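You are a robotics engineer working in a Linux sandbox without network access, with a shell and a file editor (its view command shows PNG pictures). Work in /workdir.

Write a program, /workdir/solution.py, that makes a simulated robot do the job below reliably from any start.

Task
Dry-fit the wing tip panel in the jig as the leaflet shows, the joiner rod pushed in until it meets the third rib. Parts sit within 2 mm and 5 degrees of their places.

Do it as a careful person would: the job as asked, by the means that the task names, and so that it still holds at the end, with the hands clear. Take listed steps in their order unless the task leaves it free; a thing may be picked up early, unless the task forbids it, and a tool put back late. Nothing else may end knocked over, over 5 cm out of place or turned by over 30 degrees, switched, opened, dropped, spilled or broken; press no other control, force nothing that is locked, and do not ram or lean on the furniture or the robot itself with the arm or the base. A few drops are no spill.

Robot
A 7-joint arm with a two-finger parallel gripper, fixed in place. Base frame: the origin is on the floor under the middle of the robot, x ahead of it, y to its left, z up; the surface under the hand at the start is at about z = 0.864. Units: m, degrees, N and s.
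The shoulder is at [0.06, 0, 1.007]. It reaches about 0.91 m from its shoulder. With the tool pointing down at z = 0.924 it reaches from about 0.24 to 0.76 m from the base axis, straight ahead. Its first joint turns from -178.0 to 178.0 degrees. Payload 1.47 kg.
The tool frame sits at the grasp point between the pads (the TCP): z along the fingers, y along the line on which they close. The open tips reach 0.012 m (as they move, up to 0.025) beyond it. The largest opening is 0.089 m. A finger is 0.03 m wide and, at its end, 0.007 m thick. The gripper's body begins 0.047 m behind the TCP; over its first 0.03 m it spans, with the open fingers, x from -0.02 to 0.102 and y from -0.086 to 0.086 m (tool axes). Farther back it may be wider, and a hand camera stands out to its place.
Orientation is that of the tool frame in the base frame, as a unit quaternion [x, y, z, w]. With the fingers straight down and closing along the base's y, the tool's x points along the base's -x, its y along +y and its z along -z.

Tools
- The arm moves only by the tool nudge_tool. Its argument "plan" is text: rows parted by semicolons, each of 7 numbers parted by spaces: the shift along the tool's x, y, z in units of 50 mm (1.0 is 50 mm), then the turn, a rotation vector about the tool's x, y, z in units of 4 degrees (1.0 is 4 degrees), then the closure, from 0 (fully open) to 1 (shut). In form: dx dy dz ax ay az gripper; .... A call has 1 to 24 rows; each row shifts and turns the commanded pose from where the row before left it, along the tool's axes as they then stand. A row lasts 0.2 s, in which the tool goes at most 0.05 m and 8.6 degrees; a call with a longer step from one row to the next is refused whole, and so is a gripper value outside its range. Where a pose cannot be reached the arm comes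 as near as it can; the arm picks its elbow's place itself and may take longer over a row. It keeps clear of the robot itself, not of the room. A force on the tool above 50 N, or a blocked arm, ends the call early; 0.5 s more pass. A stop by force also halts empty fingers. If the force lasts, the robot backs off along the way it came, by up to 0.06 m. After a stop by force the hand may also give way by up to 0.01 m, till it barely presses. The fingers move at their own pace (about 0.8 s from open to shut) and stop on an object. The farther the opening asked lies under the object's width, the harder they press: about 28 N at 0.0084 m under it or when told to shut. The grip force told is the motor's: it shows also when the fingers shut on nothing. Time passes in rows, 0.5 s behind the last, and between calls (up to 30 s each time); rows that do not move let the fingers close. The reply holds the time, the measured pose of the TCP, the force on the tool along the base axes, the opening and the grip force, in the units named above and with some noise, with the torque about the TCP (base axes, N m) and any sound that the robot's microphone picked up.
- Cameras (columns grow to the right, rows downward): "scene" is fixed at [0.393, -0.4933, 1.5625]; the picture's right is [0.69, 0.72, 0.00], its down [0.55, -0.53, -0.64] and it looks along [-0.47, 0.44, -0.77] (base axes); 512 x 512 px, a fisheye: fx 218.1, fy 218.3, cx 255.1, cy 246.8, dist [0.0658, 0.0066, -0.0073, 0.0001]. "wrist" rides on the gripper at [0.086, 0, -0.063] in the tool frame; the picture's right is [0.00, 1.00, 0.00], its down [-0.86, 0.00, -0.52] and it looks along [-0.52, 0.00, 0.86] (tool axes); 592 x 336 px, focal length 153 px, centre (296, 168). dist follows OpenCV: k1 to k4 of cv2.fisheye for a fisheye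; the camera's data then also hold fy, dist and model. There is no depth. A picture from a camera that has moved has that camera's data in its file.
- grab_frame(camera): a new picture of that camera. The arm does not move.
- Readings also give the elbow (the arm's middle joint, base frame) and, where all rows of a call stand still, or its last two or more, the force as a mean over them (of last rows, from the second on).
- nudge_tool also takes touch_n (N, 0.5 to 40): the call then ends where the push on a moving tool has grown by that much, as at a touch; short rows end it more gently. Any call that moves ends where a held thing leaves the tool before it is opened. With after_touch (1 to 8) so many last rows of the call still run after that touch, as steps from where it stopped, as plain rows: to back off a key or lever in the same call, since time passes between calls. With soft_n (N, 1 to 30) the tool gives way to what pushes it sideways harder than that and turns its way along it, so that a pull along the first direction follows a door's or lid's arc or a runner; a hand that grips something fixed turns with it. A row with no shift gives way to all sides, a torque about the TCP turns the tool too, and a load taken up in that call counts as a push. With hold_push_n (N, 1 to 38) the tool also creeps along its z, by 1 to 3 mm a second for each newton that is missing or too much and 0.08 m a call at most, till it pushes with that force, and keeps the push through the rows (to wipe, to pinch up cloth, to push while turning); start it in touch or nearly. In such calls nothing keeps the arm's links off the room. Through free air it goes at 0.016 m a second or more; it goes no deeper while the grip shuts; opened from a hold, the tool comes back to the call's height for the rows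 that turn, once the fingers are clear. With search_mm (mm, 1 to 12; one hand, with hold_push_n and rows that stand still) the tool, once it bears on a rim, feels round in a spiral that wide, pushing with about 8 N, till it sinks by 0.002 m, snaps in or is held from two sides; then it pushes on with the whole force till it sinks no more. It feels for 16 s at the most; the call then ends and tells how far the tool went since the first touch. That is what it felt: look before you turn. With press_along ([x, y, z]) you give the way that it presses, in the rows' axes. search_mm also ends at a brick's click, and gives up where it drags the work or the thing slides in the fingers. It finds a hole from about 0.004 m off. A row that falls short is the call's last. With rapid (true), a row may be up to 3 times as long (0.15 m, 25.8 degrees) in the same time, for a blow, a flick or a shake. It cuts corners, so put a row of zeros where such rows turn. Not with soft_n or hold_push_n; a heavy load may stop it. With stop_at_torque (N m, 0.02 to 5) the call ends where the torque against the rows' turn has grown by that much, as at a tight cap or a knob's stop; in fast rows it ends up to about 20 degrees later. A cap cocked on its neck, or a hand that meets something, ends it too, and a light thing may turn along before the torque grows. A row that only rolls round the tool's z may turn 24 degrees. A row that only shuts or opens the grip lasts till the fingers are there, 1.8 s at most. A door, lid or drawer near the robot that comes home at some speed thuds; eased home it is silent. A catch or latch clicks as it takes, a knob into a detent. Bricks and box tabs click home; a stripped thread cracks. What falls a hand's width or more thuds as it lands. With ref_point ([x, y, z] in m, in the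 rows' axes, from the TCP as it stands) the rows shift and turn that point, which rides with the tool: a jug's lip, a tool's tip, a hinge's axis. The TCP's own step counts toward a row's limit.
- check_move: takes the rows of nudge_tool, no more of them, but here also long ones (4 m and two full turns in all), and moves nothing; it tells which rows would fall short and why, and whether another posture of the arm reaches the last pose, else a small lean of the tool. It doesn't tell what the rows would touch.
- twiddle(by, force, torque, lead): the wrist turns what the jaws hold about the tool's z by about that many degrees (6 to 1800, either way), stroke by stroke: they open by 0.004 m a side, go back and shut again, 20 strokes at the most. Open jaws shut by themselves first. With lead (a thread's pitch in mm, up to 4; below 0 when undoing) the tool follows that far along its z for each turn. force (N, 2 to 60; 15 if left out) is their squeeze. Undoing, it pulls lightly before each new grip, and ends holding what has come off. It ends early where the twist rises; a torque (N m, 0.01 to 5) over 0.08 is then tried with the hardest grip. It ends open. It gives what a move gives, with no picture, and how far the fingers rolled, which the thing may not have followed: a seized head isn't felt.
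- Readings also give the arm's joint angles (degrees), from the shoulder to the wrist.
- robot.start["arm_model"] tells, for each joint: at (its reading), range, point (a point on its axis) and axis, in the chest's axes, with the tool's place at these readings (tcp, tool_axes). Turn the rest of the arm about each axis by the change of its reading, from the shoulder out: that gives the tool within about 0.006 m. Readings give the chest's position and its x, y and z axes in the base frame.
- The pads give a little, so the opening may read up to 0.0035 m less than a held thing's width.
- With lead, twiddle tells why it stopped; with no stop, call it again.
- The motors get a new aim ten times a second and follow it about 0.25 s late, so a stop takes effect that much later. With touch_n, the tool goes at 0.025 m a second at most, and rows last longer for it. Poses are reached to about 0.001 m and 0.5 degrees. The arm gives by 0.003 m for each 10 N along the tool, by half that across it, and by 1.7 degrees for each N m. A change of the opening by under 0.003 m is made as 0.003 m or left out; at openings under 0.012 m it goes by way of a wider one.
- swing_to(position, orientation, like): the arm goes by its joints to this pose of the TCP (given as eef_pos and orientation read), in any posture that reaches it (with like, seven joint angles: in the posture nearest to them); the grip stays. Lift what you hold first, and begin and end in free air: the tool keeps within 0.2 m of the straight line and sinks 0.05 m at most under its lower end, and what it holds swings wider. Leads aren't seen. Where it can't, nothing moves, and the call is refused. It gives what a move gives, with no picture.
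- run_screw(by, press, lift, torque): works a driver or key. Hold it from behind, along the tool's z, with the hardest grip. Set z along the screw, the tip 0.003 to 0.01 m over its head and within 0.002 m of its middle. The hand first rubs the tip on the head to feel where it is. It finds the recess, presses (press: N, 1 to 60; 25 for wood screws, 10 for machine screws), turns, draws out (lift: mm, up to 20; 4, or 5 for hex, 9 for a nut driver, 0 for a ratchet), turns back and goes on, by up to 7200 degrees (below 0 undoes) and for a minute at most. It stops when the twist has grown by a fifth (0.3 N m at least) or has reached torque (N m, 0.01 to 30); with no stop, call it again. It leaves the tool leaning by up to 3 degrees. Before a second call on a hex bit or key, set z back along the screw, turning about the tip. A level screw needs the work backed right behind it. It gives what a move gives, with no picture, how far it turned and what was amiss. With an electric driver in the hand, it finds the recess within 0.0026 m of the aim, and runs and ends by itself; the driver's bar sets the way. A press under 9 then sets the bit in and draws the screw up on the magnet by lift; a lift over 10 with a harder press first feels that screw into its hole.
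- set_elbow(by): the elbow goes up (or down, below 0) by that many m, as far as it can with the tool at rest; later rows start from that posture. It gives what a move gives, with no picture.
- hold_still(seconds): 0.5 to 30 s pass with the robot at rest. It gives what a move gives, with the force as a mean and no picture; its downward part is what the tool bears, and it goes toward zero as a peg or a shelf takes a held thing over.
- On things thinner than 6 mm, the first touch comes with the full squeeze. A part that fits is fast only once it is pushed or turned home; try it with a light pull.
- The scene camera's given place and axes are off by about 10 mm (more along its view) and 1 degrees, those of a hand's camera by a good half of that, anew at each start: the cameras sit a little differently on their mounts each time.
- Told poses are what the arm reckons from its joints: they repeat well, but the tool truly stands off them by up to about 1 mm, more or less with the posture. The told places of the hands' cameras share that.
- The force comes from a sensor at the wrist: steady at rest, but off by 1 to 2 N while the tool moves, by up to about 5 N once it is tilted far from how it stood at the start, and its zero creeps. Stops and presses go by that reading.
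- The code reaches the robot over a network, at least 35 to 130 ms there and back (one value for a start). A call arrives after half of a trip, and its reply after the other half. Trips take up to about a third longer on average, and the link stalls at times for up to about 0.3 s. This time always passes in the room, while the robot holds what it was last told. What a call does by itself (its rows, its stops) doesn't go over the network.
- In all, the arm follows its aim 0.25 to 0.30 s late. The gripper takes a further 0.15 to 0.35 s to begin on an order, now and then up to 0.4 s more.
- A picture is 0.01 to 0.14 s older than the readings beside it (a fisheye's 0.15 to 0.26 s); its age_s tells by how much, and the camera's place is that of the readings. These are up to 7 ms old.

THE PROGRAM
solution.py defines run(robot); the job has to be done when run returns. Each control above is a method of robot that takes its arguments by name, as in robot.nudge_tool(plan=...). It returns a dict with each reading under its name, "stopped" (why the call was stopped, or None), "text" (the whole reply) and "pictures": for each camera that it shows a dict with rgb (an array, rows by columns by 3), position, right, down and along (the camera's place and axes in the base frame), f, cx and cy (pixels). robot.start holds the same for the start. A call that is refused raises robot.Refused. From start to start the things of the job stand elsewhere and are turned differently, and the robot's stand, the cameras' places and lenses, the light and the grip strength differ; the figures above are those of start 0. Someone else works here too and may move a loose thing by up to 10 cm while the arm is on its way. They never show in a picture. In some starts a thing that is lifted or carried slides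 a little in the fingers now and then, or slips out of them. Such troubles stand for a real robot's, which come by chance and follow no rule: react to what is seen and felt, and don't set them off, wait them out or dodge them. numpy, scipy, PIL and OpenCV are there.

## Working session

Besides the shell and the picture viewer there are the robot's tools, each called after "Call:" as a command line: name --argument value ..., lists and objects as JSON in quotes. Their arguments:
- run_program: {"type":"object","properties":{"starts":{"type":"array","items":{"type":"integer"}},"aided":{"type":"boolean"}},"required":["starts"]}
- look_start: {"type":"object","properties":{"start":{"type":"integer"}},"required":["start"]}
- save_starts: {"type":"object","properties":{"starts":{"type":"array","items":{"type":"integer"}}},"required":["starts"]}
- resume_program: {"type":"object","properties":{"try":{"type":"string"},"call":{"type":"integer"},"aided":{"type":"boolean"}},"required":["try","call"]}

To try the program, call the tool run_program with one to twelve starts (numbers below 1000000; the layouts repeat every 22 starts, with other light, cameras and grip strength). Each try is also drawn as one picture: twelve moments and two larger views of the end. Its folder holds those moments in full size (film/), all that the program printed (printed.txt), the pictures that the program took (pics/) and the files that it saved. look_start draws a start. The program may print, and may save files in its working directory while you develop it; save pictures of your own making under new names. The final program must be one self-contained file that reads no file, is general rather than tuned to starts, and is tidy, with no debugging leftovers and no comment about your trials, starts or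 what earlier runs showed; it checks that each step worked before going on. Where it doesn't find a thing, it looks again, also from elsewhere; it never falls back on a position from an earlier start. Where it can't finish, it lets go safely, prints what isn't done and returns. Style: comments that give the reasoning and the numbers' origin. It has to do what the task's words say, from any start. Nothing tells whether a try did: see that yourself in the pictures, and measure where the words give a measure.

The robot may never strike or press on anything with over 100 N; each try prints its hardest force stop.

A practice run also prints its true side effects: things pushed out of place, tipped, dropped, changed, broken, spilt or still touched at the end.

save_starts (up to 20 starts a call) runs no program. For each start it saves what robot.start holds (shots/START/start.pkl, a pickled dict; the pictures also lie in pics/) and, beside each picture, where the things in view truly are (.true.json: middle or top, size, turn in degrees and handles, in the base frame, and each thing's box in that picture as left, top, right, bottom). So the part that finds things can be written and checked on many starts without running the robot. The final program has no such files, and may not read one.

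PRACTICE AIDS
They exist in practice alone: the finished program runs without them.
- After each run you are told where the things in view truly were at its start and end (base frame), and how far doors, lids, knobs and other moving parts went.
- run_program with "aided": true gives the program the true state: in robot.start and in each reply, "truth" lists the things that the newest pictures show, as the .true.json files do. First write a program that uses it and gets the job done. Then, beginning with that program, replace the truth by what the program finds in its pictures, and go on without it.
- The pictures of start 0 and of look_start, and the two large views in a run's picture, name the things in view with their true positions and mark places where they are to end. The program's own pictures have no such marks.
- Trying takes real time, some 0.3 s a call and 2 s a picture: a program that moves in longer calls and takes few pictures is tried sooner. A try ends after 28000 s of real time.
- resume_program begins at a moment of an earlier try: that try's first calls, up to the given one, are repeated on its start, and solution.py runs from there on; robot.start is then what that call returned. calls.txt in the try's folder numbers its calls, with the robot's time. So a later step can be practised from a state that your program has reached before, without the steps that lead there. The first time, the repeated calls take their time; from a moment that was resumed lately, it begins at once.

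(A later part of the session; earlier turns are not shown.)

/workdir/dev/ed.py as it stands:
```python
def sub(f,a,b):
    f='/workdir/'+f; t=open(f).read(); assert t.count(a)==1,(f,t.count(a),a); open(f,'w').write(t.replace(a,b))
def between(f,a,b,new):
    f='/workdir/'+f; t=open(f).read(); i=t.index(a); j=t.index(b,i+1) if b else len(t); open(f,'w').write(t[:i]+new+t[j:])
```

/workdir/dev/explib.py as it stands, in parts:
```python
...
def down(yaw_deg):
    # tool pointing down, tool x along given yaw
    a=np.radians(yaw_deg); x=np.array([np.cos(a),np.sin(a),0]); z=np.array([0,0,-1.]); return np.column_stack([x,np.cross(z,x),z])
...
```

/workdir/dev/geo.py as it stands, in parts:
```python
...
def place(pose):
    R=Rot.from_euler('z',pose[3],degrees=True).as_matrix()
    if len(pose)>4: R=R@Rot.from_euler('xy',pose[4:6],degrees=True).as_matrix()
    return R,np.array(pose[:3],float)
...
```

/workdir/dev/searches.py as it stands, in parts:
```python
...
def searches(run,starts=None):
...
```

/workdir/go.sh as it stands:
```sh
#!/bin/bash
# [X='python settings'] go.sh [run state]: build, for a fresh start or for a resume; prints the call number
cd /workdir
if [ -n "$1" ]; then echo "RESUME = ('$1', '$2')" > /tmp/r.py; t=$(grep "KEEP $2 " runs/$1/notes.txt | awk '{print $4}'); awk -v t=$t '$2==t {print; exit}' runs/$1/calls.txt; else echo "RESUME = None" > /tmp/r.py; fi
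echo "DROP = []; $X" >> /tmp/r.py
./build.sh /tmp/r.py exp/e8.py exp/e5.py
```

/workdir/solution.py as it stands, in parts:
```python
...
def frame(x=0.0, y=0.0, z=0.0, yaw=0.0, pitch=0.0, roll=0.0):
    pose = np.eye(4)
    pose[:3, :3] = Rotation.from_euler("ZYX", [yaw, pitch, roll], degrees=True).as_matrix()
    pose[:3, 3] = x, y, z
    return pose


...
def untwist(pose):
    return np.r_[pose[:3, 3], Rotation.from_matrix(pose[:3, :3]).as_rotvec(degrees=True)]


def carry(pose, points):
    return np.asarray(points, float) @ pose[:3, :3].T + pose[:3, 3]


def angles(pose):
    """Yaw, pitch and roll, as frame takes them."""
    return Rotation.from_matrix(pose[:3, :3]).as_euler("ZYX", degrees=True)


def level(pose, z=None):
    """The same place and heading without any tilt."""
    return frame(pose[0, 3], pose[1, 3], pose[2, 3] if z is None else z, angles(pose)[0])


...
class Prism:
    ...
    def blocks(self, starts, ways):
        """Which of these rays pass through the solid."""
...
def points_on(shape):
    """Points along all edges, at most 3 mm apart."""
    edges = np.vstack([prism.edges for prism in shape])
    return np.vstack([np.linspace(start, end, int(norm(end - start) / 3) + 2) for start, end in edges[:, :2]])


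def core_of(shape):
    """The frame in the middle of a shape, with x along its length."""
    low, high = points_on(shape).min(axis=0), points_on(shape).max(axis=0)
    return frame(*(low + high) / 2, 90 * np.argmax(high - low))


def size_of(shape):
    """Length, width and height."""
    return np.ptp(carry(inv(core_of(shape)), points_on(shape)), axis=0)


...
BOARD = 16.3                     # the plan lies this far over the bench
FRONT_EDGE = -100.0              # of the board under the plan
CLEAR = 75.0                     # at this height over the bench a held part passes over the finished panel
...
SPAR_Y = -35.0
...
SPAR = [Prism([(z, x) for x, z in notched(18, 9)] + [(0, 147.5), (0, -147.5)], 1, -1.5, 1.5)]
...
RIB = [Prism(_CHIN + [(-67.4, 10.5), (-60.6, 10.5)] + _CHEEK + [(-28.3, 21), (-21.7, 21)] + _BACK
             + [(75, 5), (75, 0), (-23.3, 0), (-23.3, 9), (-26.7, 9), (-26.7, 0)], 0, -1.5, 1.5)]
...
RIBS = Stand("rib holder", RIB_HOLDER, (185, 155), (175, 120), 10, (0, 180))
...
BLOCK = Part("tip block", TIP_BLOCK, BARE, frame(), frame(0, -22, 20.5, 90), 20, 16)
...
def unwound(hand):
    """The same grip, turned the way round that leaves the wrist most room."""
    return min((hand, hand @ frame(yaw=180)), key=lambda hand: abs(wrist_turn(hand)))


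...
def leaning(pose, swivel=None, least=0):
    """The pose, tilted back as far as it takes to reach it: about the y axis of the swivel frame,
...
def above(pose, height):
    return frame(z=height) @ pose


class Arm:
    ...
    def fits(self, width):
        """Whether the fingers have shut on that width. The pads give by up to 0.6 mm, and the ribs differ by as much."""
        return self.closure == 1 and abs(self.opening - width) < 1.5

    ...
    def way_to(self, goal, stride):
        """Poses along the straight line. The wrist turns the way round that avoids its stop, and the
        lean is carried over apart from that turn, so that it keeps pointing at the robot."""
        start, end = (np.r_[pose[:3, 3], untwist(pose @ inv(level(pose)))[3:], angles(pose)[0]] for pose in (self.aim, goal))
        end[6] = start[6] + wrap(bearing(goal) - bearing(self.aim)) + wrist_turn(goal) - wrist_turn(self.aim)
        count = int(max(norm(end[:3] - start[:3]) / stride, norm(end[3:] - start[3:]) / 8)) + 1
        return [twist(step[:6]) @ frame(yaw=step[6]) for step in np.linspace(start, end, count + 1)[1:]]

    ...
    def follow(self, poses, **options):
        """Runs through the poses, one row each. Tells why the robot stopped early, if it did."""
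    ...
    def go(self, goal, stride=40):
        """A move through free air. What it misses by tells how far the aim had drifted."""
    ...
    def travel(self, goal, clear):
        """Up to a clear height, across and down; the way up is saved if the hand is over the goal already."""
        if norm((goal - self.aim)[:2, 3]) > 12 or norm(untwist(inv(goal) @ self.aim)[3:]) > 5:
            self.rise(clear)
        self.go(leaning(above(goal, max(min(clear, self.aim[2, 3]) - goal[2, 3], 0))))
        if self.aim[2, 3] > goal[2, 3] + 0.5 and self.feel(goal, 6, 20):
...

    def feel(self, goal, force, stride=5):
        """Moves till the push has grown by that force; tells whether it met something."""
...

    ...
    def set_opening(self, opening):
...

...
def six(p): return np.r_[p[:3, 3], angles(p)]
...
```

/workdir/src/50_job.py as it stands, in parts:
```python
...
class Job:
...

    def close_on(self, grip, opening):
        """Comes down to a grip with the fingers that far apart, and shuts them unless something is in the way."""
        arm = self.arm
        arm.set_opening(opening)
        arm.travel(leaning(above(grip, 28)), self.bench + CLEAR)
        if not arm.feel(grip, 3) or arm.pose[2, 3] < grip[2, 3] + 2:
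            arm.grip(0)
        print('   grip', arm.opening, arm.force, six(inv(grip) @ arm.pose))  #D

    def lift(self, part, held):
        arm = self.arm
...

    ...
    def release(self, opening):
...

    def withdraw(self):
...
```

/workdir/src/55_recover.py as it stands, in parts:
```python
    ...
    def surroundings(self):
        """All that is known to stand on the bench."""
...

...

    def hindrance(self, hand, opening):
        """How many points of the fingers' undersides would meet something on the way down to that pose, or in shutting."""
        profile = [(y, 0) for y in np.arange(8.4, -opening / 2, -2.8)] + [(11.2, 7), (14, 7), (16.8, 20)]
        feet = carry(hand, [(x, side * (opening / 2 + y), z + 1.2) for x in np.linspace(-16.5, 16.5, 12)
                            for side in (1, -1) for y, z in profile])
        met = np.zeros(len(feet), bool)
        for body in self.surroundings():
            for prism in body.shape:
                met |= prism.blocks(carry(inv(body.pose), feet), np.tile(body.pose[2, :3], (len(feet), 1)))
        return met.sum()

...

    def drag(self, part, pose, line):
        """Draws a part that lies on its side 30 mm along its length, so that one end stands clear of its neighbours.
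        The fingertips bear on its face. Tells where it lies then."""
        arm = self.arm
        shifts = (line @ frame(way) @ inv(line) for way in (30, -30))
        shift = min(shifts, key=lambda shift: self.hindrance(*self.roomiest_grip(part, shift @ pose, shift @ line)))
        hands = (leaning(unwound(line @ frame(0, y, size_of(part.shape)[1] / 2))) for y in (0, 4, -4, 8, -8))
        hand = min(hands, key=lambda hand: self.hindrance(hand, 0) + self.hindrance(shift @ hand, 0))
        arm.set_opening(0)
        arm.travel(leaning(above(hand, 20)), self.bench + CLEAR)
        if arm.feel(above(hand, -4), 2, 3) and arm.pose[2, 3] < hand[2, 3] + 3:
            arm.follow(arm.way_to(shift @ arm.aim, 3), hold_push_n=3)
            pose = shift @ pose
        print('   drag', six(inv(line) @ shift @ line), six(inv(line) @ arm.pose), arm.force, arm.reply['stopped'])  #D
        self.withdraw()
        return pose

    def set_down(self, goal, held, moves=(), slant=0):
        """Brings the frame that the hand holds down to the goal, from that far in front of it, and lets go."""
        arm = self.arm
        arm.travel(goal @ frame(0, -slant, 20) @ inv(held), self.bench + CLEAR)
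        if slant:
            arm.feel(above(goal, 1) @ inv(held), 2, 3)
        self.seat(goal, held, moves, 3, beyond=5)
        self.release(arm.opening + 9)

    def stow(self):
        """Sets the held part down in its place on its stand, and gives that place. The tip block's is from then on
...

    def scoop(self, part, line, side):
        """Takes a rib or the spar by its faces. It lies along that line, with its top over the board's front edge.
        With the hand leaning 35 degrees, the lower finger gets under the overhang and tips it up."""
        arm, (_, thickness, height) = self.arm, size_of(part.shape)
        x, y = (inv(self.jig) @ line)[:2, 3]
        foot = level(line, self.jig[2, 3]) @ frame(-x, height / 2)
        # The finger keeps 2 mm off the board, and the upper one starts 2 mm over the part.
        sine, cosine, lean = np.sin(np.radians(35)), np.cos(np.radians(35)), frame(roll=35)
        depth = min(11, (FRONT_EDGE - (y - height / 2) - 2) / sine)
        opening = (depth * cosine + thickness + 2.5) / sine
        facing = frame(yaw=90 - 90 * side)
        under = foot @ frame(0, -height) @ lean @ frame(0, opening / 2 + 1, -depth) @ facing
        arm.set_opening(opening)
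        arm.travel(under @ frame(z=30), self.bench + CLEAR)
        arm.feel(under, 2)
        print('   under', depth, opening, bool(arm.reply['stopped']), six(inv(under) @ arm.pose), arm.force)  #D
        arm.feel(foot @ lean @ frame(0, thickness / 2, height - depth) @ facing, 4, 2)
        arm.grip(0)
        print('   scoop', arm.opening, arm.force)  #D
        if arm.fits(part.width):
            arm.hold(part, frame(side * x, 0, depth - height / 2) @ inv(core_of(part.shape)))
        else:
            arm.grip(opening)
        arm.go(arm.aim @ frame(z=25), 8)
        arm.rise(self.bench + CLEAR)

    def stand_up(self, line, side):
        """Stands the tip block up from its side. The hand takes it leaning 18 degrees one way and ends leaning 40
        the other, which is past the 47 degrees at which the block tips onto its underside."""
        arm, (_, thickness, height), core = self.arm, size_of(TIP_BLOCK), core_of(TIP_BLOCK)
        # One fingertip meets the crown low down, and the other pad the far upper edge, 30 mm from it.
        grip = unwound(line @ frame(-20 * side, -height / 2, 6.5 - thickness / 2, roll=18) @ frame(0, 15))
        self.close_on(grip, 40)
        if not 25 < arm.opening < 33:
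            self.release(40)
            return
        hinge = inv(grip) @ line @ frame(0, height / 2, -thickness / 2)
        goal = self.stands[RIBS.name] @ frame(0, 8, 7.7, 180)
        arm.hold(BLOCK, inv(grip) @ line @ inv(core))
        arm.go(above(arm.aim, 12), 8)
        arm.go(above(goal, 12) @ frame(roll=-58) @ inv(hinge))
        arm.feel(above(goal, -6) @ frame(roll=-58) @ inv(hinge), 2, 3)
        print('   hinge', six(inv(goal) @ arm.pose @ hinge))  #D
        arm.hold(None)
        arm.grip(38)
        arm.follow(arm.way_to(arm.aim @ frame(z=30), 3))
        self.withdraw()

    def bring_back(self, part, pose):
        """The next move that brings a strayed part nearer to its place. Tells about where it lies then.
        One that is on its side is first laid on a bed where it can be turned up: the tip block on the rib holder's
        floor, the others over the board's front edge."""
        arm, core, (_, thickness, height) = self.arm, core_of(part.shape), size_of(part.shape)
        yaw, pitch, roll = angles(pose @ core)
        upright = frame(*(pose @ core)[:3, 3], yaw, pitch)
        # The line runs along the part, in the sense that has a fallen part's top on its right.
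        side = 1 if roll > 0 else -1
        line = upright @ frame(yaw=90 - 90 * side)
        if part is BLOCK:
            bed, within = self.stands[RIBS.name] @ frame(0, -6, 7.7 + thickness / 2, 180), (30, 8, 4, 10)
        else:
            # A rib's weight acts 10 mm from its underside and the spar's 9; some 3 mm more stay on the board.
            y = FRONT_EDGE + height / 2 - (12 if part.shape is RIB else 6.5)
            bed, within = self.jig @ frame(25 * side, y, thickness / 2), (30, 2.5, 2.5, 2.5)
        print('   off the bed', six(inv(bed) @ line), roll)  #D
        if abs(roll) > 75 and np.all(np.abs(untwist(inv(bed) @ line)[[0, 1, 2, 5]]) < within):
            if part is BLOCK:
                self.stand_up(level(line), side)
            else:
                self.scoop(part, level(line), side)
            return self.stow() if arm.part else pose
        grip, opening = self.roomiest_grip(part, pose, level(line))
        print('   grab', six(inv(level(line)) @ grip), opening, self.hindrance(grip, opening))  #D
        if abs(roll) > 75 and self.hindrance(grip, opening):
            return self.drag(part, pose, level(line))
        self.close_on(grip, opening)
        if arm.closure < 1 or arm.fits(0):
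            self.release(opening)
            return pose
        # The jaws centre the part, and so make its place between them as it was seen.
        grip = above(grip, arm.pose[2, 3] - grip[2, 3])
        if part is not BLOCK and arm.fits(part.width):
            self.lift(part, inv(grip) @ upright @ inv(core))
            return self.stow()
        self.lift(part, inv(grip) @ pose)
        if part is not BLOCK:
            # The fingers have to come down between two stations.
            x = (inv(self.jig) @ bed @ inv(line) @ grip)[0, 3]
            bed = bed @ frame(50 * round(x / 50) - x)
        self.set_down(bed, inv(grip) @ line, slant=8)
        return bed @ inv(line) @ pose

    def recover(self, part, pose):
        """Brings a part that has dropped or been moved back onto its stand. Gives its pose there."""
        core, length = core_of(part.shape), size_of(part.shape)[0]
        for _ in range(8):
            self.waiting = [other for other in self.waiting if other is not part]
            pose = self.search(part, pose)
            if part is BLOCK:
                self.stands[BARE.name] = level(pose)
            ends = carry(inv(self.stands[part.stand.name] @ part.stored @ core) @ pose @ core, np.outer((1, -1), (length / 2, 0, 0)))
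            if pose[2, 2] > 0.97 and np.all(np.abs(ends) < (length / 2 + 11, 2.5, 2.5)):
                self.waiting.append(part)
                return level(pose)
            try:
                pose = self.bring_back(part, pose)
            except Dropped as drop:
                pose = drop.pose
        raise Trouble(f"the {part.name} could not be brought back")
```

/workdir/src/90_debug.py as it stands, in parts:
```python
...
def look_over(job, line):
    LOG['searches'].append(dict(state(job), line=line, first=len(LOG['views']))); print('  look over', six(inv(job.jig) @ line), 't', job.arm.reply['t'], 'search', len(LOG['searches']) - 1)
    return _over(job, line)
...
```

```bash
cd /workdir && cat > /tmp/e.py <<'E'
exec(open('/workdir/dev/ed.py').read())
f='src/55_recover.py'
between(f,'    def hindrance(','    def drag(','''    def covered(self, points):
        """How many of these points would meet something on their way straight down from above."""
        met = np.zeros(len(points), bool)
        for body in self.surroundings():
            for prism in body.shape:
                met |= prism.blocks(carry(inv(body.pose), points), np.tile(body.pose[2, :3], (len(points), 1)))
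        return met.sum()

    def hindrance(self, hand, opening):
        """How much stands in the fingers' way as they come down to that pose and shut. What they would merely
        come to rest on in the last 2.5 mm does not count."""
        profile = [(y, 0) for y in np.arange(8.4, -opening / 2, -2.8)] + [(11.2, 7), (14, 7), (16.8, 20)]
        return self.covered(carry(hand, [(x, side * (opening / 2 + y), z + 2.5) for x in np.linspace(-16.5, 16.5, 12)
                                         for side in (1, -1) for y, z in profile]))

    def roomiest_grip(self, part, pose, line):
        """The hand's pose and opening across a part that lies along that line, where the fingers find most room."""
        points, grips = carry(inv(line) @ pose, points_on(part.shape)), []
        reach = size_of(part.shape)[0] / 2 - 5
        for play, depth, x in product((11, 6), (14, 7), sorted(np.linspace(-reach, reach, 31), key=abs)):
            section = points[np.abs(points[:, 0] - x) < 16]
            low, high = section.min(axis=0), section.max(axis=0)
            z = max(low[2] - 0.7, high[2] - depth, self.bench + 0.7 - line[2, 3])
            grips.append((leaning(unwound(line @ frame(x, (low[1] + high[1]) / 2, z))), high[1] - low[1] + play))
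        return min(grips, key=lambda grip: self.hindrance(*grip))

''')
between(f,'    def drag(','    def set_down(','''    def drag(self, part, pose, line):
        """Draws a part that lies on its side along its length, so that one end stands clear of its neighbours.
        The fingertips bear on its face, and it follows them for about two thirds of the way. Tells where it lies then."""
        arm = self.arm
        shifts = {way: line @ frame(30 * way) @ inv(line) for way in (1, -1)}
        way = min(shifts, key=lambda way: self.hindrance(*self.roomiest_grip(part, shifts[way] @ pose, shifts[way] @ line)))
        hands = (leaning(unwound(line @ frame(-20 * way, y, size_of(part.shape)[1] / 2))) for y in (0, 4, -4, 8, -8))
        hand = min(hands, key=lambda hand: self.hindrance(hand, 0) + self.hindrance(shifts[way] @ hand, 0))
        arm.set_opening(0)
        arm.travel(leaning(above(hand, 20)), self.bench + CLEAR)
        if arm.feel(above(hand, -5), 2, 3) and arm.pose[2, 3] < hand[2, 3] + 4:
            arm.follow(arm.way_to(line @ frame(45 * way) @ inv(line) @ arm.aim, 3), hold_push_n=3)
            pose = shifts[way] @ pose
        print('   drag', way, six(inv(line) @ arm.pose), arm.force, arm.reply['stopped'])  #D
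        self.withdraw()
        return pose

''')
between(f,'    def scoop(','    def stand_up(','''    def prop_up(self):
        """Gets from a grip on the edges of a rib or the spar to one on its faces. The part is let go over a step, off which
        its foot tips to the ground; pushed toward the step, the foot then raises it. Tells where it is left."""
        arm, part = self.arm, self.arm.part
        core, (_, thickness, height) = core_of(part.shape), size_of(part.shape)
        # A step is a frame on its upper edge with y pointing over it, its height, and the room along it.
        # Ribs use the board's front edge; the lower spar uses the backs of its clamps, clear of the root post.
        step, rise, room = (frame(0, FRONT_EDGE), BOARD, 60) if part.shape is RIB else (frame(20, SPAR_Y + 11, 8.8, 180), 8.8, 5)
        # Two thirds of its height overhang, which puts its weight well off the step.
        sloping = frame(roll=-70) @ frame(0, -thickness / 2, -height / 6)
        turn = max((frame(yaw=yaw) @ inv(core) for yaw in (0, 180)), key=lambda turn: (sloping @ turn @ inv(arm.held))[2, 2])
        letting_go, opening = sloping @ turn @ inv(arm.held), arm.opening + 8
        pushing, taking = frame(0, -height - 15.7, 4 - rise, 90), frame(0, -2, 0.7)

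        def crowding(edge):
            return (self.hindrance(edge @ letting_go, opening) + self.hindrance(edge @ pushing, 0)
                    + self.hindrance(edge @ taking, 14) + self.covered(carry(edge @ sloping @ turn, points_on(part.shape))))

        edge = min((self.jig @ step @ frame(x) for x in sorted(range(-room, room + 1, 5), key=abs)), key=crowding)
        hand = leaning(edge @ letting_go, level(edge) @ frame(yaw=90 + angles(step)[0]))
        arm.travel(above(hand, 15), self.bench + CLEAR)
        arm.feel(above(hand, -3), 1.5, 3)
        print('   prop', six(inv(self.jig) @ edge), crowding(edge), bool(arm.reply['stopped']), six(inv(edge) @ arm.pose @ arm.held @ core), arm.force)  #D
        arm.follow([above(arm.aim, 1.5)])
        self.release(opening)

        # The fingers' narrow side is flat all the way up. It stops with the part leaning by about 15 degrees.
        arm.set_opening(0)
        arm.travel(leaning(unwound(edge @ pushing)), self.bench + CLEAR)
        arm.feel(edge @ frame(0, height - thickness - (rise - 4) / 4) @ inv(edge) @ arm.aim, 3, 3)
        print('   pushed', bool(arm.reply['stopped']), six(inv(edge) @ arm.pose), arm.force)  #D
        arm.follow([edge @ frame(0, -3) @ inv(edge) @ arm.aim])
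        self.withdraw()

        pose = edge @ frame(0, -2, height / 2 - rise) @ turn
        self.close_on(leaning(unwound(edge @ taking)), 14)
        if arm.fits(part.width):
            self.lift(part, inv(arm.pose) @ pose)
        else:
            self.release(14)
        return pose

''')
between(f,'    def bring_back(','    def recover(','''    def bring_back(self, part, pose):
        """The next move that brings a strayed part nearer to its place. Tells about where it lies then."""
        arm, core = self.arm, core_of(part.shape)
        yaw, pitch, roll = angles(pose @ core)
        upright = frame(*(pose @ core)[:3, 3], yaw, pitch)
        # The line runs along the part, in the sense that has a fallen part's top on its right.
        side = 1 if roll > 0 else -1
        line = upright @ frame(yaw=90 - 90 * side)
        if part is BLOCK:
            # A fallen tip block is first laid on the floor of the emptied rib holder, and turned up there.
            bed = self.stands[RIBS.name] @ frame(0, -6, 7.7 + part.width / 2, 180)
            print('   off the bed', six(inv(bed) @ line), roll)  #D
            if abs(roll) > 75 and np.all(np.abs(untwist(inv(bed) @ line)[[0, 1, 2, 5]]) < (30, 8, 4, 10)):
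                self.stand_up(level(line), side)
                return pose
        grip, opening = self.roomiest_grip(part, pose, level(line))
        print('   grab', six(inv(level(line)) @ grip), opening, self.hindrance(grip, opening))  #D
        if abs(roll) > 75 and self.hindrance(grip, opening):
            return self.drag(part, pose, level(line))
        # The pictures tell its height to about 2.5 mm, so the fingers go on by that much unless they touch down.
        self.close_on(grip, opening, 2.5)
        if arm.closure < 1 or arm.fits(0):
            self.release(opening)
            return pose
        # The jaws centre the part, and so make its place between them as it was seen.
        grip = above(grip, arm.pose[2, 3] - grip[2, 3])
        if part is BLOCK:
            self.lift(part, inv(grip) @ pose)
            self.set_down(bed, inv(grip) @ line)
            return bed @ inv(line) @ pose
        if part.shape in (RIB, SPAR) and not arm.fits(part.width):
            self.lift(part, inv(grip) @ pose)
            pose = self.prop_up()
        else:
            self.lift(part, inv(grip) @ upright @ inv(core))
        return self.stow() if arm.part else pose

''')
sub(f,'''    def set_down(self, goal, held, moves=(), slant=0):
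        """Brings the frame that the hand holds down to the goal, from that far in front of it, and lets go."""
        arm = self.arm
        arm.travel(goal @ frame(0, -slant, 20) @ inv(held), self.bench + CLEAR)
        if slant:
            arm.feel(above(goal, 1) @ inv(held), 2, 3)
''','''    def set_down(self, goal, held, moves=()):
        """Brings the frame that the hand holds down to the goal and lets go."""
        arm = self.arm
        arm.travel(above(goal, 20) @ inv(held), self.bench + CLEAR)
''')
f='src/50_job.py'
sub(f,'def close_on(self, grip, opening):','def close_on(self, grip, opening, beyond=0):')
sub(f,'if not arm.feel(grip, 3) or arm.pose[2, 3] < grip[2, 3] + 2:','if not arm.feel(above(grip, -beyond), 3) or arm.pose[2, 3] < grip[2, 3] + 2 + beyond:')
E
python3 /tmp/e.py; X='DROP=["spar","rib1","rib2"]; LAST="rib2"' ./go.sh && python3 -m py_compile solution.py
```

```text
(no output)
```

Call:
run_program --starts '[38,41,42,47]' --aided true

```text
start 38: the program ran to its end; ended at 988 s after 444 calls; force stops 0; side effects: none; picture: runs/031_start38/film.png
truly, at the start (base frame, m): slotted main spar middle [0.215, 0.401, 0.884], turned -47.0 degrees; notched trailing edge middle [0.24, 0.424, 0.886], turned -47.0 degrees; bored root rib middle [0.485, 0.215, 0.886], turned -48.0 degrees; bored root rib middle [0.429, 0.278, 0.886], turned -48.0 degrees; outer rib middle [0.41, 0.299, 0.886], turned -48.0 degrees; outer rib middle [0.448, 0.257, 0.886], turned -48.0 degrees; outer rib middle [0.466, 0.236, 0.886], turned -48.0 degrees; outer rib middle [0.504, 0.195, 0.886], turned -48.0 degrees; slotted tip block middle [0.039, 0.707, 0.877], turned 90.0 degrees; leading edge dowel middle [0.18, 0.369,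 0.883], turned -47.0 degrees; square top spar middle [0.198, 0.384, 0.883], turned -47.0 degrees; rib holder middle [0.455, 0.245, 0.872], turned -48.0 degrees; stick rest middle [0.214, 0.399, 0.873], turned -47.0 degrees
truly, at the end (base frame, m): slotted main spar middle [0.314, 0.498, 0.889], turned 135.0 degrees; notched trailing edge middle [0.39, 0.574, 0.884], turned -45.0 degrees; bored root rib middle [0.279, 0.569, 0.893], turned -45.0 degrees; bored root rib middle [0.244, 0.605, 0.893], turned -45.0 degrees; outer rib middle [0.411, 0.299, 0.886], turned -48.0 degrees; outer rib middle [0.448, 0.257, 0.886], turned -48.0 degrees; outer rib middle [0.467, 0.236, 0.886], turned -48.0 degrees; outer rib middle [0.504, 0.194, 0.886], turned -48.0 degrees; slotted tip block middle [0.039, 0.707, 0.877], turned 90.0 degrees; leading edge dowel middle [0.181, 0.37, 0.883], turned -47.0 degrees; square top spar middle [0.198, 0.385, 0.883], turned -47.0 degrees; stick rest middle [0.214, 0.4, 0.873], turned -47.0 degrees; upper right workbench drawer middle [0.283, 0.47, 0.72], slid to 0.0 (shut 0.0, open 0.3); joiner rest middle [0.02, 0.55, 0.873], turned -43.0 degrees; wing panel leaflet middle [0.547, 0.646, 1.179], turned -45.0 degrees; lower right workbench drawer middle [0.283, 0.47, 0.626], slid to 0.0 (shut 0.0, open 0.3)
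truly, parts that move: upper right workbench drawer slides from 0 (shut) to 300 (open) mm: 0 at the start, 0 to 0 on the way, 0 at the end; lower right workbench drawer slides from 0 (shut) to 300 (open) mm: 0 at the start, 0 to 0 on the way, 0 at the end

start 41: the program ran to its end; ended at 1561 s after 499 calls; force stops 0; side effects: none; picture: runs/031_start41/film.png
truly, at the start (base frame, m): slotted main spar middle [0.213, 0.381, 0.884], turned -44.0 degrees; notched trailing edge middle [0.236, 0.405, 0.886], turned -44.0 degrees; bored root rib middle [0.558, 0.236, 0.886], turned -64.0 degrees; bored root rib middle [0.521, 0.311, 0.886], turned -64.0 degrees; outer rib middle [0.509, 0.336, 0.886], turned -64.0 degrees; outer rib middle [0.533, 0.286, 0.886], turned -64.0 degrees; outer rib middle [0.546, 0.261, 0.886], turned -64.0 degrees; outer rib middle [0.571, 0.21, 0.886], turned -64.0 degrees; slotted tip block middle [0.065, 0.756, 0.877], turned 109.0 degrees; leading edge dowel middle [0.179, 0.347, 0.883], turned -44.0 degrees; square top spar middle [0.196, 0.364, 0.883], turned -44.0 degrees; carbon joiner rod middle [0.059, 0.564, 0.884], turned -54.0 degrees; stick rest middle [0.211, 0.379, 0.873], turned -44.0 degrees; joiner rest middle [0.06, 0.565, 0.873], turned -54.0 degrees
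truly, at the end (base frame, m): slotted main spar middle [0.314, 0.499, 0.889], turned 135.0 degrees; notched trailing edge middle [0.39, 0.574, 0.884], turned -45.0 degrees; bored root rib middle [0.557, 0.239, 0.886], turned -62.0 degrees; bored root rib middle [0.258, 0.443, 0.865], turned -117.0 degrees; outer rib middle [0.503, 0.338, 0.886], turned -63.0 degrees; outer rib middle [0.561, 0.33, 0.881], turned 7.0 degrees; outer rib middle [0.543, 0.263, 0.886], turned -62.0 degrees; outer rib middle [0.569, 0.214, 0.886], turned -62.0 degrees; slotted tip block middle [0.065, 0.756, 0.877], turned 109.0 degrees; leading edge dowel middle [0.18, 0.348, 0.883], turned -45.0 degrees; square top spar middle [0.196, 0.364, 0.883], turned -45.0 degrees; carbon joiner rod middle [0.059, 0.564, 0.884], turned -54.0 degrees; stick rest middle [0.212, 0.38, 0.873], turned -45.0 degrees; joiner rest middle [0.06, 0.565, 0.873], turned -54.0 degrees; rib holder middle [0.535, 0.275, 0.872], turned -62.0 degrees
Trouble('the rib 2 of the holder could not be brought back')

start 42: the program ran to its end; ended at 1709 s after 535 calls; force stops 0; side effects: none; picture: runs/031_start42/film.png
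truly, at the start (base frame, m): slotted main spar middle [0.285, 0.389, 0.884], turned -37.0 degrees; notched trailing edge middle [0.306, 0.416, 0.886], turned -37.0 degrees; bored root rib middle [0.643, 0.316, 0.886], turned -12.0 degrees; bored root rib middle [0.56, 0.333, 0.886], turned -12.0 degrees; outer rib middle [0.533, 0.339, 0.886], turned -12.0 degrees; outer rib middle [0.588, 0.327, 0.886], turned -12.0 degrees; outer rib middle [0.615, 0.322, 0.886], turned -12.0 degrees; outer rib middle [0.67, 0.31, 0.886], turned -12.0 degrees; slotted tip block middle [0.154, 0.762, 0.877], turned -8.0 degrees; leading edge dowel middle [0.257, 0.351, 0.883], turned -37.0 degrees; square top spar middle [0.271, 0.37, 0.883], turned -37.0 degrees; carbon joiner rod middle [0.063, 0.556, 0.884], turned -53.0 degrees
truly, at the end (base frame, m): slotted main spar middle [0.349, 0.534, 0.889], turned -45.0 degrees; notched trailing edge middle [0.425, 0.61, 0.884], turned -45.0 degrees; bored root rib middle [0.294, 0.477, 0.865], turned 28.0 degrees; bored root rib middle [0.279, 0.64, 0.893], turned -45.0 degrees; outer rib middle [0.533, 0.339, 0.886], turned -12.0 degrees; outer rib middle [0.588, 0.327, 0.886], turned -12.0 degrees; outer rib middle [0.615, 0.321, 0.886], turned -12.0 degrees; outer rib middle [0.67, 0.31, 0.886], turned -12.0 degrees; slotted tip block middle [0.154, 0.762, 0.877], turned -8.0 degrees; leading edge dowel middle [0.257, 0.352, 0.883], turned -37.0 degrees; square top spar middle [0.271, 0.371, 0.883], turned -37.0 degrees; carbon joiner rod middle [0.063, 0.556, 0.884], turned -53.0 degrees; rib holder middle [0.601, 0.322, 0.872], turned -12.0 degrees; waxed paper carton middle [0.65, 0.538, 0.889], turned -51.0 degrees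; kit box middle [0.919, 0.0, 0.902], turned -43.0 degrees
truly, parts that move: upper right workbench drawer slides from 0 (shut) to 300 (open) mm: 0 at the start, 0 to 0 on the way, 0 at the end
Trouble('the rib 5 of the holder could not be brought back')

start 47: the program ran to its end; ended at 865 s after 344 calls; force stops 0; side effects: none; picture: runs/031_start47/film.png
truly, at the start (base frame, m): slotted main spar middle [0.116, 0.417, 0.884], turned -47.0 degrees; notched trailing edge middle [0.14, 0.44, 0.886], turned -47.0 degrees; bored root rib middle [0.479, 0.205, 0.886], turned -27.0 degrees; bored root rib middle [0.404, 0.243, 0.886], turned -27.0 degrees; outer rib middle [0.379, 0.256, 0.886], turned -27.0 degrees; outer rib middle [0.429, 0.231, 0.886], turned -27.0 degrees; outer rib middle [0.454, 0.218, 0.886], turned -27.0 degrees; outer rib middle [0.504, 0.193, 0.886], turned -27.0 degrees; slotted tip block middle [0.039, 0.669, 0.877], turned -143.0 degrees; leading edge dowel middle [0.081, 0.384, 0.883], turned -47.0 degrees; square top spar middle [0.098, 0.4, 0.883], turned -47.0 degrees; carbon joiner rod middle [-0.094, 0.614, 0.884], turned -58.0 degrees; stick rest middle [0.114, 0.416, 0.873], turned -47.0 degrees; joiner rest middle [-0.093, 0.614, 0.873], turned -58.0 degrees; wing panel leaflet middle [0.476, 0.646, 1.179], turned -45.0 degrees
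truly, at the end (base frame, m): slotted main spar middle [0.243, 0.499, 0.889], turned -45.0 degrees; notched trailing edge middle [0.319, 0.574, 0.884], turned -45.0 degrees; bored root rib middle [0.185, 0.441, 0.865], turned -115.0 degrees; bored root rib middle [0.172, 0.605, 0.893], turned -45.0 degrees; outer rib middle [0.378, 0.256, 0.886], turned -27.0 degrees; outer rib middle [0.427, 0.231, 0.886], turned -27.0 degrees; outer rib middle [0.452, 0.218, 0.886], turned -27.0 degrees; outer rib middle [0.502, 0.192, 0.886], turned -27.0 degrees; slotted tip block middle [0.039, 0.669, 0.877], turned -143.0 degrees; leading edge dowel middle [0.081, 0.384, 0.883], turned -47.0 degrees; square top spar middle [0.098, 0.4, 0.883], turned -47.0 degrees; carbon joiner rod middle [-0.094, 0.614, 0.884], turned -58.0 degrees; stick rest middle [0.114, 0.416, 0.873], turned -47.0 degrees; wing panel leaflet middle [0.476, 0.646, 1.179], turned -45.0 degrees; waxed paper carton middle [0.544, 0.502, 0.889], turned -51.0 degrees; rib holder middle [0.439, 0.222, 0.872], turned -27.0 degrees
Trouble('the rib 5 of the holder is nowhere to be seen')
```

```bash
cd /workdir && cat > dev/story.py <<'E'
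# story.py RUN START [t0]: per search the truth, the estimate and what was done
exec(open('/workdir/dev/searches.py').read())
run,n=int(sys.argv[1]),int(sys.argv[2]); t0=float(sys.argv[3]) if sys.argv[3:] else 0
S=[s for s in searches(run,[n])]; lines=open(f'/workdir/runs/{run:03d}_start{n}/notes.txt').read().splitlines(); out=[]; on=False; t=0
def short(l): return re.sub(r'\[ ','[',re.sub(r' +',' ',re.sub(r'-?\d+\.\d*',lambda m:f'{float(m.group()):.2f}'[1:] if 0<float(m.group())<1 and 'seek' in l else f'{float(m.group()):.0f}' if abs(float(m.group()))>20 else f'{float(m.group()):.1f}'.replace('-0.0','0').replace('.0',''),l)))
best=None
for l in lines+['KEEP']:
    if 'seek' in l:
        sc=float(l.split(']')[1].split()[0])
        if best is None or sc>best[0]: best=(sc,l.split(']')[0]+f'] {sc}')
        continue
    if best and t>t0 and not l.startswith('   stand'): out[-1]+=short(best[1]); 
    best=None
    if 'look over' in l:
        k=int(l.split()[-1]); t=float(l.split()[-3]); T=S[k][4]; st=S[k][2]
        if t>t0: out.append(f'#{k} t{t:.0f} true '+('None' if T is None else short(f"{carry(inv(st['jig']),1000*np.array(T['centre']))} tilt {T['tilt']}")))
        on=True
    elif 'DROPPED' in l or 'Trouble' in l and 'raise' not in l or 'GAVE' in l: out.append(l[:90]) if t>=t0 else 0
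    elif 'KEEP' in l or 'in hand' in l: on=False; out.append(l) if 'KEEP' in l and t>=t0 else 0
    elif on and t>t0 and re.match(r' +(grab|grip|drag|prop|pushed|hinge|off the)',l): out.append('    '+short(l))
print('\n'.join(out))
E
for s in 38 41; do python3 dev/story.py 31 $s; done
```

```text
KEEP survey t 39.7
DROPPED the main spar slipped out of the fingers
#0 t71 true [-3.9 -165 3.2 ] tilt 90 seek [-3.8 -166 3.9 -1 -0.1 -91] .40
#1 t75 true [-3.9 -165 3.2 ] tilt 90 seek [17 -260 -10.9 1.3 -1.6 -51 ] .44
#2 t108 true [-3.9 -165 3.2 ] tilt 90 seek [-3.7 -165 3.7 -1 .02 -90] .59
     grab [142 0 -2.2 0 0 0 ] 24 16
     drag 1 [24 0 0.5 0.1 0.1 0] [1 -1.1 3 ] None
#3 t186 true [-36 -165 3.2 ] tilt 90 seek [-22 -259 -10.2 .69 -0.8 -51] .43
#4 t190 true [-36 -165 3.2 ] tilt 90 seek [-36 -165 3.8 -1.2 0 -89 ] .66
     grab [133 0 -2.4 0 0 0 ] 29 0
     grip 18.1 [0.1 0.1 -0.3] [-0.9 -0.2 -2.8 -0.1 0.1 0.1]
     prop [25 -24 8.8 180 0 0 ] 22 True [-1 -3.1 2.9 0.1 -0.1 -70] [-0.1 0.2 0.2]
     pushed True [0.1 -26 -4.4 -90 0.1 0.1] [-0.1 0.1 -0.4]
     grip 0 [0.1 0.1 -0.2] [0.4 -0.1 0.2 -0.1 0 -0.1]
#5 t294 true [27 -9.6 1.2 ] tilt 90 seek [28 -9.7 .59 -180 .01 -75 ] .41
#6 t298 true [27 -9.6 1.2 ] tilt 90 seek [27 -9.6 .63 -180 .06 -76] .41
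     grab [95 0 -3.2 180 0 0 ] 29 4
     drag 1 [25 0 1.4 180 0.1 -0.1] [-1 0.9 2.3] None
#7 t376 true [52 -8.2 1.2 ] tilt 90 seek [52 -7.6 2.1 -180 .12 -81] .44
     grab [0 0 -3.5 180 0 0 ] 29 0
     grip 18.1 [-0.6 -0.1 0.5] [-0.2 -0.3 1.7 -0.3 0.1 0]
     prop [20 -24 8.8 180 0 0 ] 0 True [-0.1 -2.5 2.6 0.3 0.2 -70] [0.3 0.1 -0.1]
     pushed True [-0.2 -26 -4 -90 0.3 0] [0.2 0.1 -0.4]
     grip 0 [0.2 0.1 -0.4] [-0.4 0.8 0 0 0.1 0]
#8 t458 true [19.7 -10.2 1.2 ] tilt 90 seek [20 -9.4 1.5 180 .04 -78] .41
#9 t463 true [19.7 -10.2 1.2 ] tilt 90 seek [20 -9.6 1.2 180 .09 -76] .39
     grab [9.5 0 -3.3 180 0 0 ] 29 0
     grip 18.1 [0 0.2 0.4] [-0.1 -0.3 2.4 -0.2 0.1 0.2]
     prop [20 -24 8.8 180 0 0 ] 0 True [-0.4 -3.3 2 -0.2 0.2 -70] [0 -0.1 0 ]
     pushed True [0 -23 -3.7 -90 0.1 0.1] [0 0.7 0.2]
     grip 4.1 [0.8 0.7 3.1] [-0.5 -1.3 2.9 0 -0.1 -0.5]
#10 t589 true [-1 -174 4.2 ] tilt 0
     grip 2.8 [0.4 0.1 -0.4] [0 0.3 -0.4 0.1 0.2 -0.1]
KEEP spar t 642.1
KEEP edge t 688.7
DROPPED the rib 2 of the holder slipped out of the fingers
#11 t720 true [237 -112 6.2 ] tilt 0
     grip 2.8 [0.2 0.2 -0.7] [0.3 0.2 -0.2 0.2 0 -0.1]
KEEP rib1 t 779.9
DROPPED the rib 5 of the holder slipped out of the fingers
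#12 t800 true [308 -117 1.2 ] tilt 90 seek [308 -117 2.1 85 -0.4 -92] .38
#13 t803 true [308 -117 1.2 ] tilt 90 seek [308 -117 2.9 85 -0.5 -92] .38
     grab [-65 6.9 -1.8 180 0 0 ] 24 0
     grip 13.2 [0.2 0.1 -0.1] [-0.5 -0.2 -2.5 0 0.1 -0.2]
     prop [-15 -100 0 0 0 0] 0 True [0.4 -4.1 3.8 -0.1 0.1 -70] [0.1 0 -0.2]
     pushed True [0.2 -28 -12.4 90 0 -0.3] [0.2 0.2 -0.8]
     grip 2.8 [0.1 0.1 1 ] [0.3 0.3 0 -0.1 -0.1 -0.2]
#14 t934 true [321 -115 6.2 ] tilt 0
     grip 2.8 [0 0 -0.3] [-0.2 0.2 0 0.1 0.1 -0.1]
KEEP rib2 t 987.7
KEEP
KEEP survey t 40.0
DROPPED the main spar slipped out of the fingers
#0 t70 true [15.2 -183 4.9 ] tilt 90 seek [15 -183 5.6 -1.8 2 -91] .50
     grab [114 0 1.1 0 0 0 ] 29 0
     grip 0 [0 0 0] [0.2 -0.1 -2.3 0.2 0.1 -0.1]
#1 t117 true [15.2 -190 1.9 ] tilt 90 seek [14.9 -190 3.4 -0.3 -0.1 -91] .63
     grab [-28 0 -2.3 0 0 0 ] 24 0
     grip 17.9 [-0.2 -0.2 -0.2] [0.2 -0.2 -2.8 0 0 0.3]
     prop [15 -24 8.8 180 0 0 ] 16 True [0.1 -3.6 1.4 0.2 0 -70] [0.2 0 0.3]
     pushed True [0.1 -25 -4.4 -90 0 -0.1] [0 -0.2 -0.4]
     grip 3.9 [1 0.8 3.8] [0.1 -1.6 3 -0.1 0 -0.6]
#2 t216 true [10.3 -189 2.9 ] tilt 0 seek [10.8 -189 4.2 180 .10 -0.1 ] .55
     grab [0 0 2 180 0 0 ] 14 0
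     grip 2.8 [0 0 -0.1] [-0.3 0.1 -2.6 0.1 0.1 -0.1]
#3 t274 true [11 -190 2.9 ] tilt 0 seek [11.1 -190 3.5 -180 .13 -0.3] .56
     grip 2.8 [0.1 -0.2 0.2] [-0.5 0.1 -0.6 0.2 0.1 0.1]
KEEP spar t 353.2
#4 t442 true [6 -144 4.9 ] tilt 0 seek [6.2 -144 5.9 6.2 -0.1 0 ] .63
     grab [0 0 -4.7 180 0 0 ] 37 0
     grip 26 [-0.2 0.1 0.4] [0.5 -0.6 -2.6 0 0.1 -0.1]
#5 t484 true [11 -155 4.9 ] tilt 0
     grip 26 [-0.3 -0.2 0.5] [-0.3 -0.4 -0.2 -0.1 0 -0.3]
KEEP edge t 536.7
DROPPED the rib 2 of the holder slipped out of the fingers
#6 t577 true [291 -30 -0.1 ] tilt 90 seek [292 -30 2.7 67 -0.6 91] .38
#7 t581 true [291 -30 -0.1 ] tilt 90 seek [292 -31 1.9 67 -0.8 91] .36
     grab [70 7.6 -1.4 0 0 0 ] 23 4
     drag 1 [25 8.2 -0.1 0.1 -0.1 0.1] [-1.2 -1.3 3 ] None
#8 t657 true [299 -8 -0.1 ] tilt 90 seek [300 -8.7 2.8 67 -0.4 83] .32
     grab [61 6.1 -3.4 0 0 0 ] 26 0
     grip 0 [-0.3 -0.4 0.3] [0.5 -0.2 1.4 0.2 -0.2 0.2 ]
#9 t704 true [294 -4.5 -0.1 ] tilt 90 seek [294 -5.9 1.2 54 -0.7 89] .38
#10 t708 true [294 -4.5 -0.1 ] tilt 90 seek [294 -5.1 2.4 54 -0.6 91] .38
     grab [61 6.1 -1.8 0 0 0 ] 26 0
     grip 3.1 [-0.1 0.4 2.8] [-0.4 0.6 -1.4 0.2 0.1 0.1]
#11 t808 true [268 -21 2.9 ] tilt 90 seek [268 -21 4.1 69 .24 88] .34
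#12 t811 true [268 -21 2.9 ] tilt 90 seek [170 17.4 1 87 -7 24] .33
#13 t845 true [268 -21 2.9 ] tilt 90 seek [270 -21 2.5 69 -4 24] .26
#14 t878 true [268 -21 2.9 ] tilt 90 seek [268 -21 5 69 -0.4 88] .35
#15 t912 true [268 -21 2.9 ] tilt 90 seek [268 -22 6 69 -1.1 92] .35
     grab [61 6.1 -1.4 0 0 0 ] 26 0
     grip 0 [0 -0.5 0.2] [0 0.1 1.8 0.1 0.1 0.1]
#16 t988 true [265 -20 2.9 ] tilt 90 seek [266 -21 4.3 69 .05 88] .34
     grab [70 7.6 -2.7 0 0 0 ] 23 1
     drag 1 [25 0.5 0.6 0.2 0.1 -0.1] [-1 -1 3.1] None
#17 t1035 true [280 21 2.9 ] tilt 90 seek [281 20 4.6 70 -0.8 88] .39
     grab [28 2 -2.5 0 0 0 ] 34 0
     grip 23 [0.3 -0.4 0.2] [0.9 -0.2 0.6 0.2 0.1 0]
     prop [0 -100 0 0 0 0] 0 True [-0.1 -4.9 0.1 180 0.1 70] [0.2 0 0.2]
     pushed True [-0.1 -26 -11.7 90 -0.1 0] [0.3 -0.4 0.1]
     grip 4.5 [-0.3 -1.2 3.5] [0 -0.2 2 0 0 0.1]
#18 t1119 true [-1.1 -106 -6.1 ] tilt 39 seek [-1.2 -106 -5 -180 1.1 38] .33
#19 t1125 true [-1.1 -106 -6.1 ] tilt 39 seek [-0.8 -106 -5.7 180 .38 39] .35
     grab [0 0.1 4.3 0 0 0 ] 30 0
     grip 0 [0 -0.7 -0.1] [-0.8 -0.4 0.7 0 0 -0.1]
#20 t1203 true [-1.1 -114 -16.1 ] tilt 90 seek [-26 -219 -3.4 179 2.7 -56] .27
#21 t1208 true [-1.1 -114 -16.1 ] tilt 90 seek [.14 -114 -15.4 174 -0.7 90] .41
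#22 t1242 true [-1.1 -114 -16.1 ] tilt 90 seek [-36 -217 21 179 -1.1 45] .28
#23 t1276 true [-1.1 -114 -16.1 ] tilt 90 seek [-0.6 -114 -14.8 174 .05 91] .41
#24 t1311 true [-1.1 -114 -16.1 ] tilt 90 seek [-8.6 -226 13.7 -176 3.9 54] .29
#25 t1345 true [-1.1 -114 -16.1 ] tilt 90 seek [1.7 -265 -17.4 173 -8.4 36] .33
#26 t1379 true [-1.1 -114 -16.1 ] tilt 90 seek [-24 -265 -19 177 -1.7 24] .29
#27 t1414 true [-1.1 -114 -16.1 ] tilt 90 seek [-17 -262 -9.3 -178 4.6 23] .29
#28 t1448 true [-1.1 -114 -16.1 ] tilt 90 seek [-30 -268 -20 173 -10.2 34] .31
#29 t1482 true [-1.1 -114 -16.1 ] tilt 90 seek [-46 -268 -19.8 174 -9.4 34 ] .29
     grab [-23 0 4.2 0 0 0 ] 29 0
     grip 0 [-0.2 -0.7 -0.1] [-0.4 -1.4 -1.1 0 0.1 -0.1]
<run_path>.Trouble: the rib 2 of the holder could not be brought back
KEEP
```

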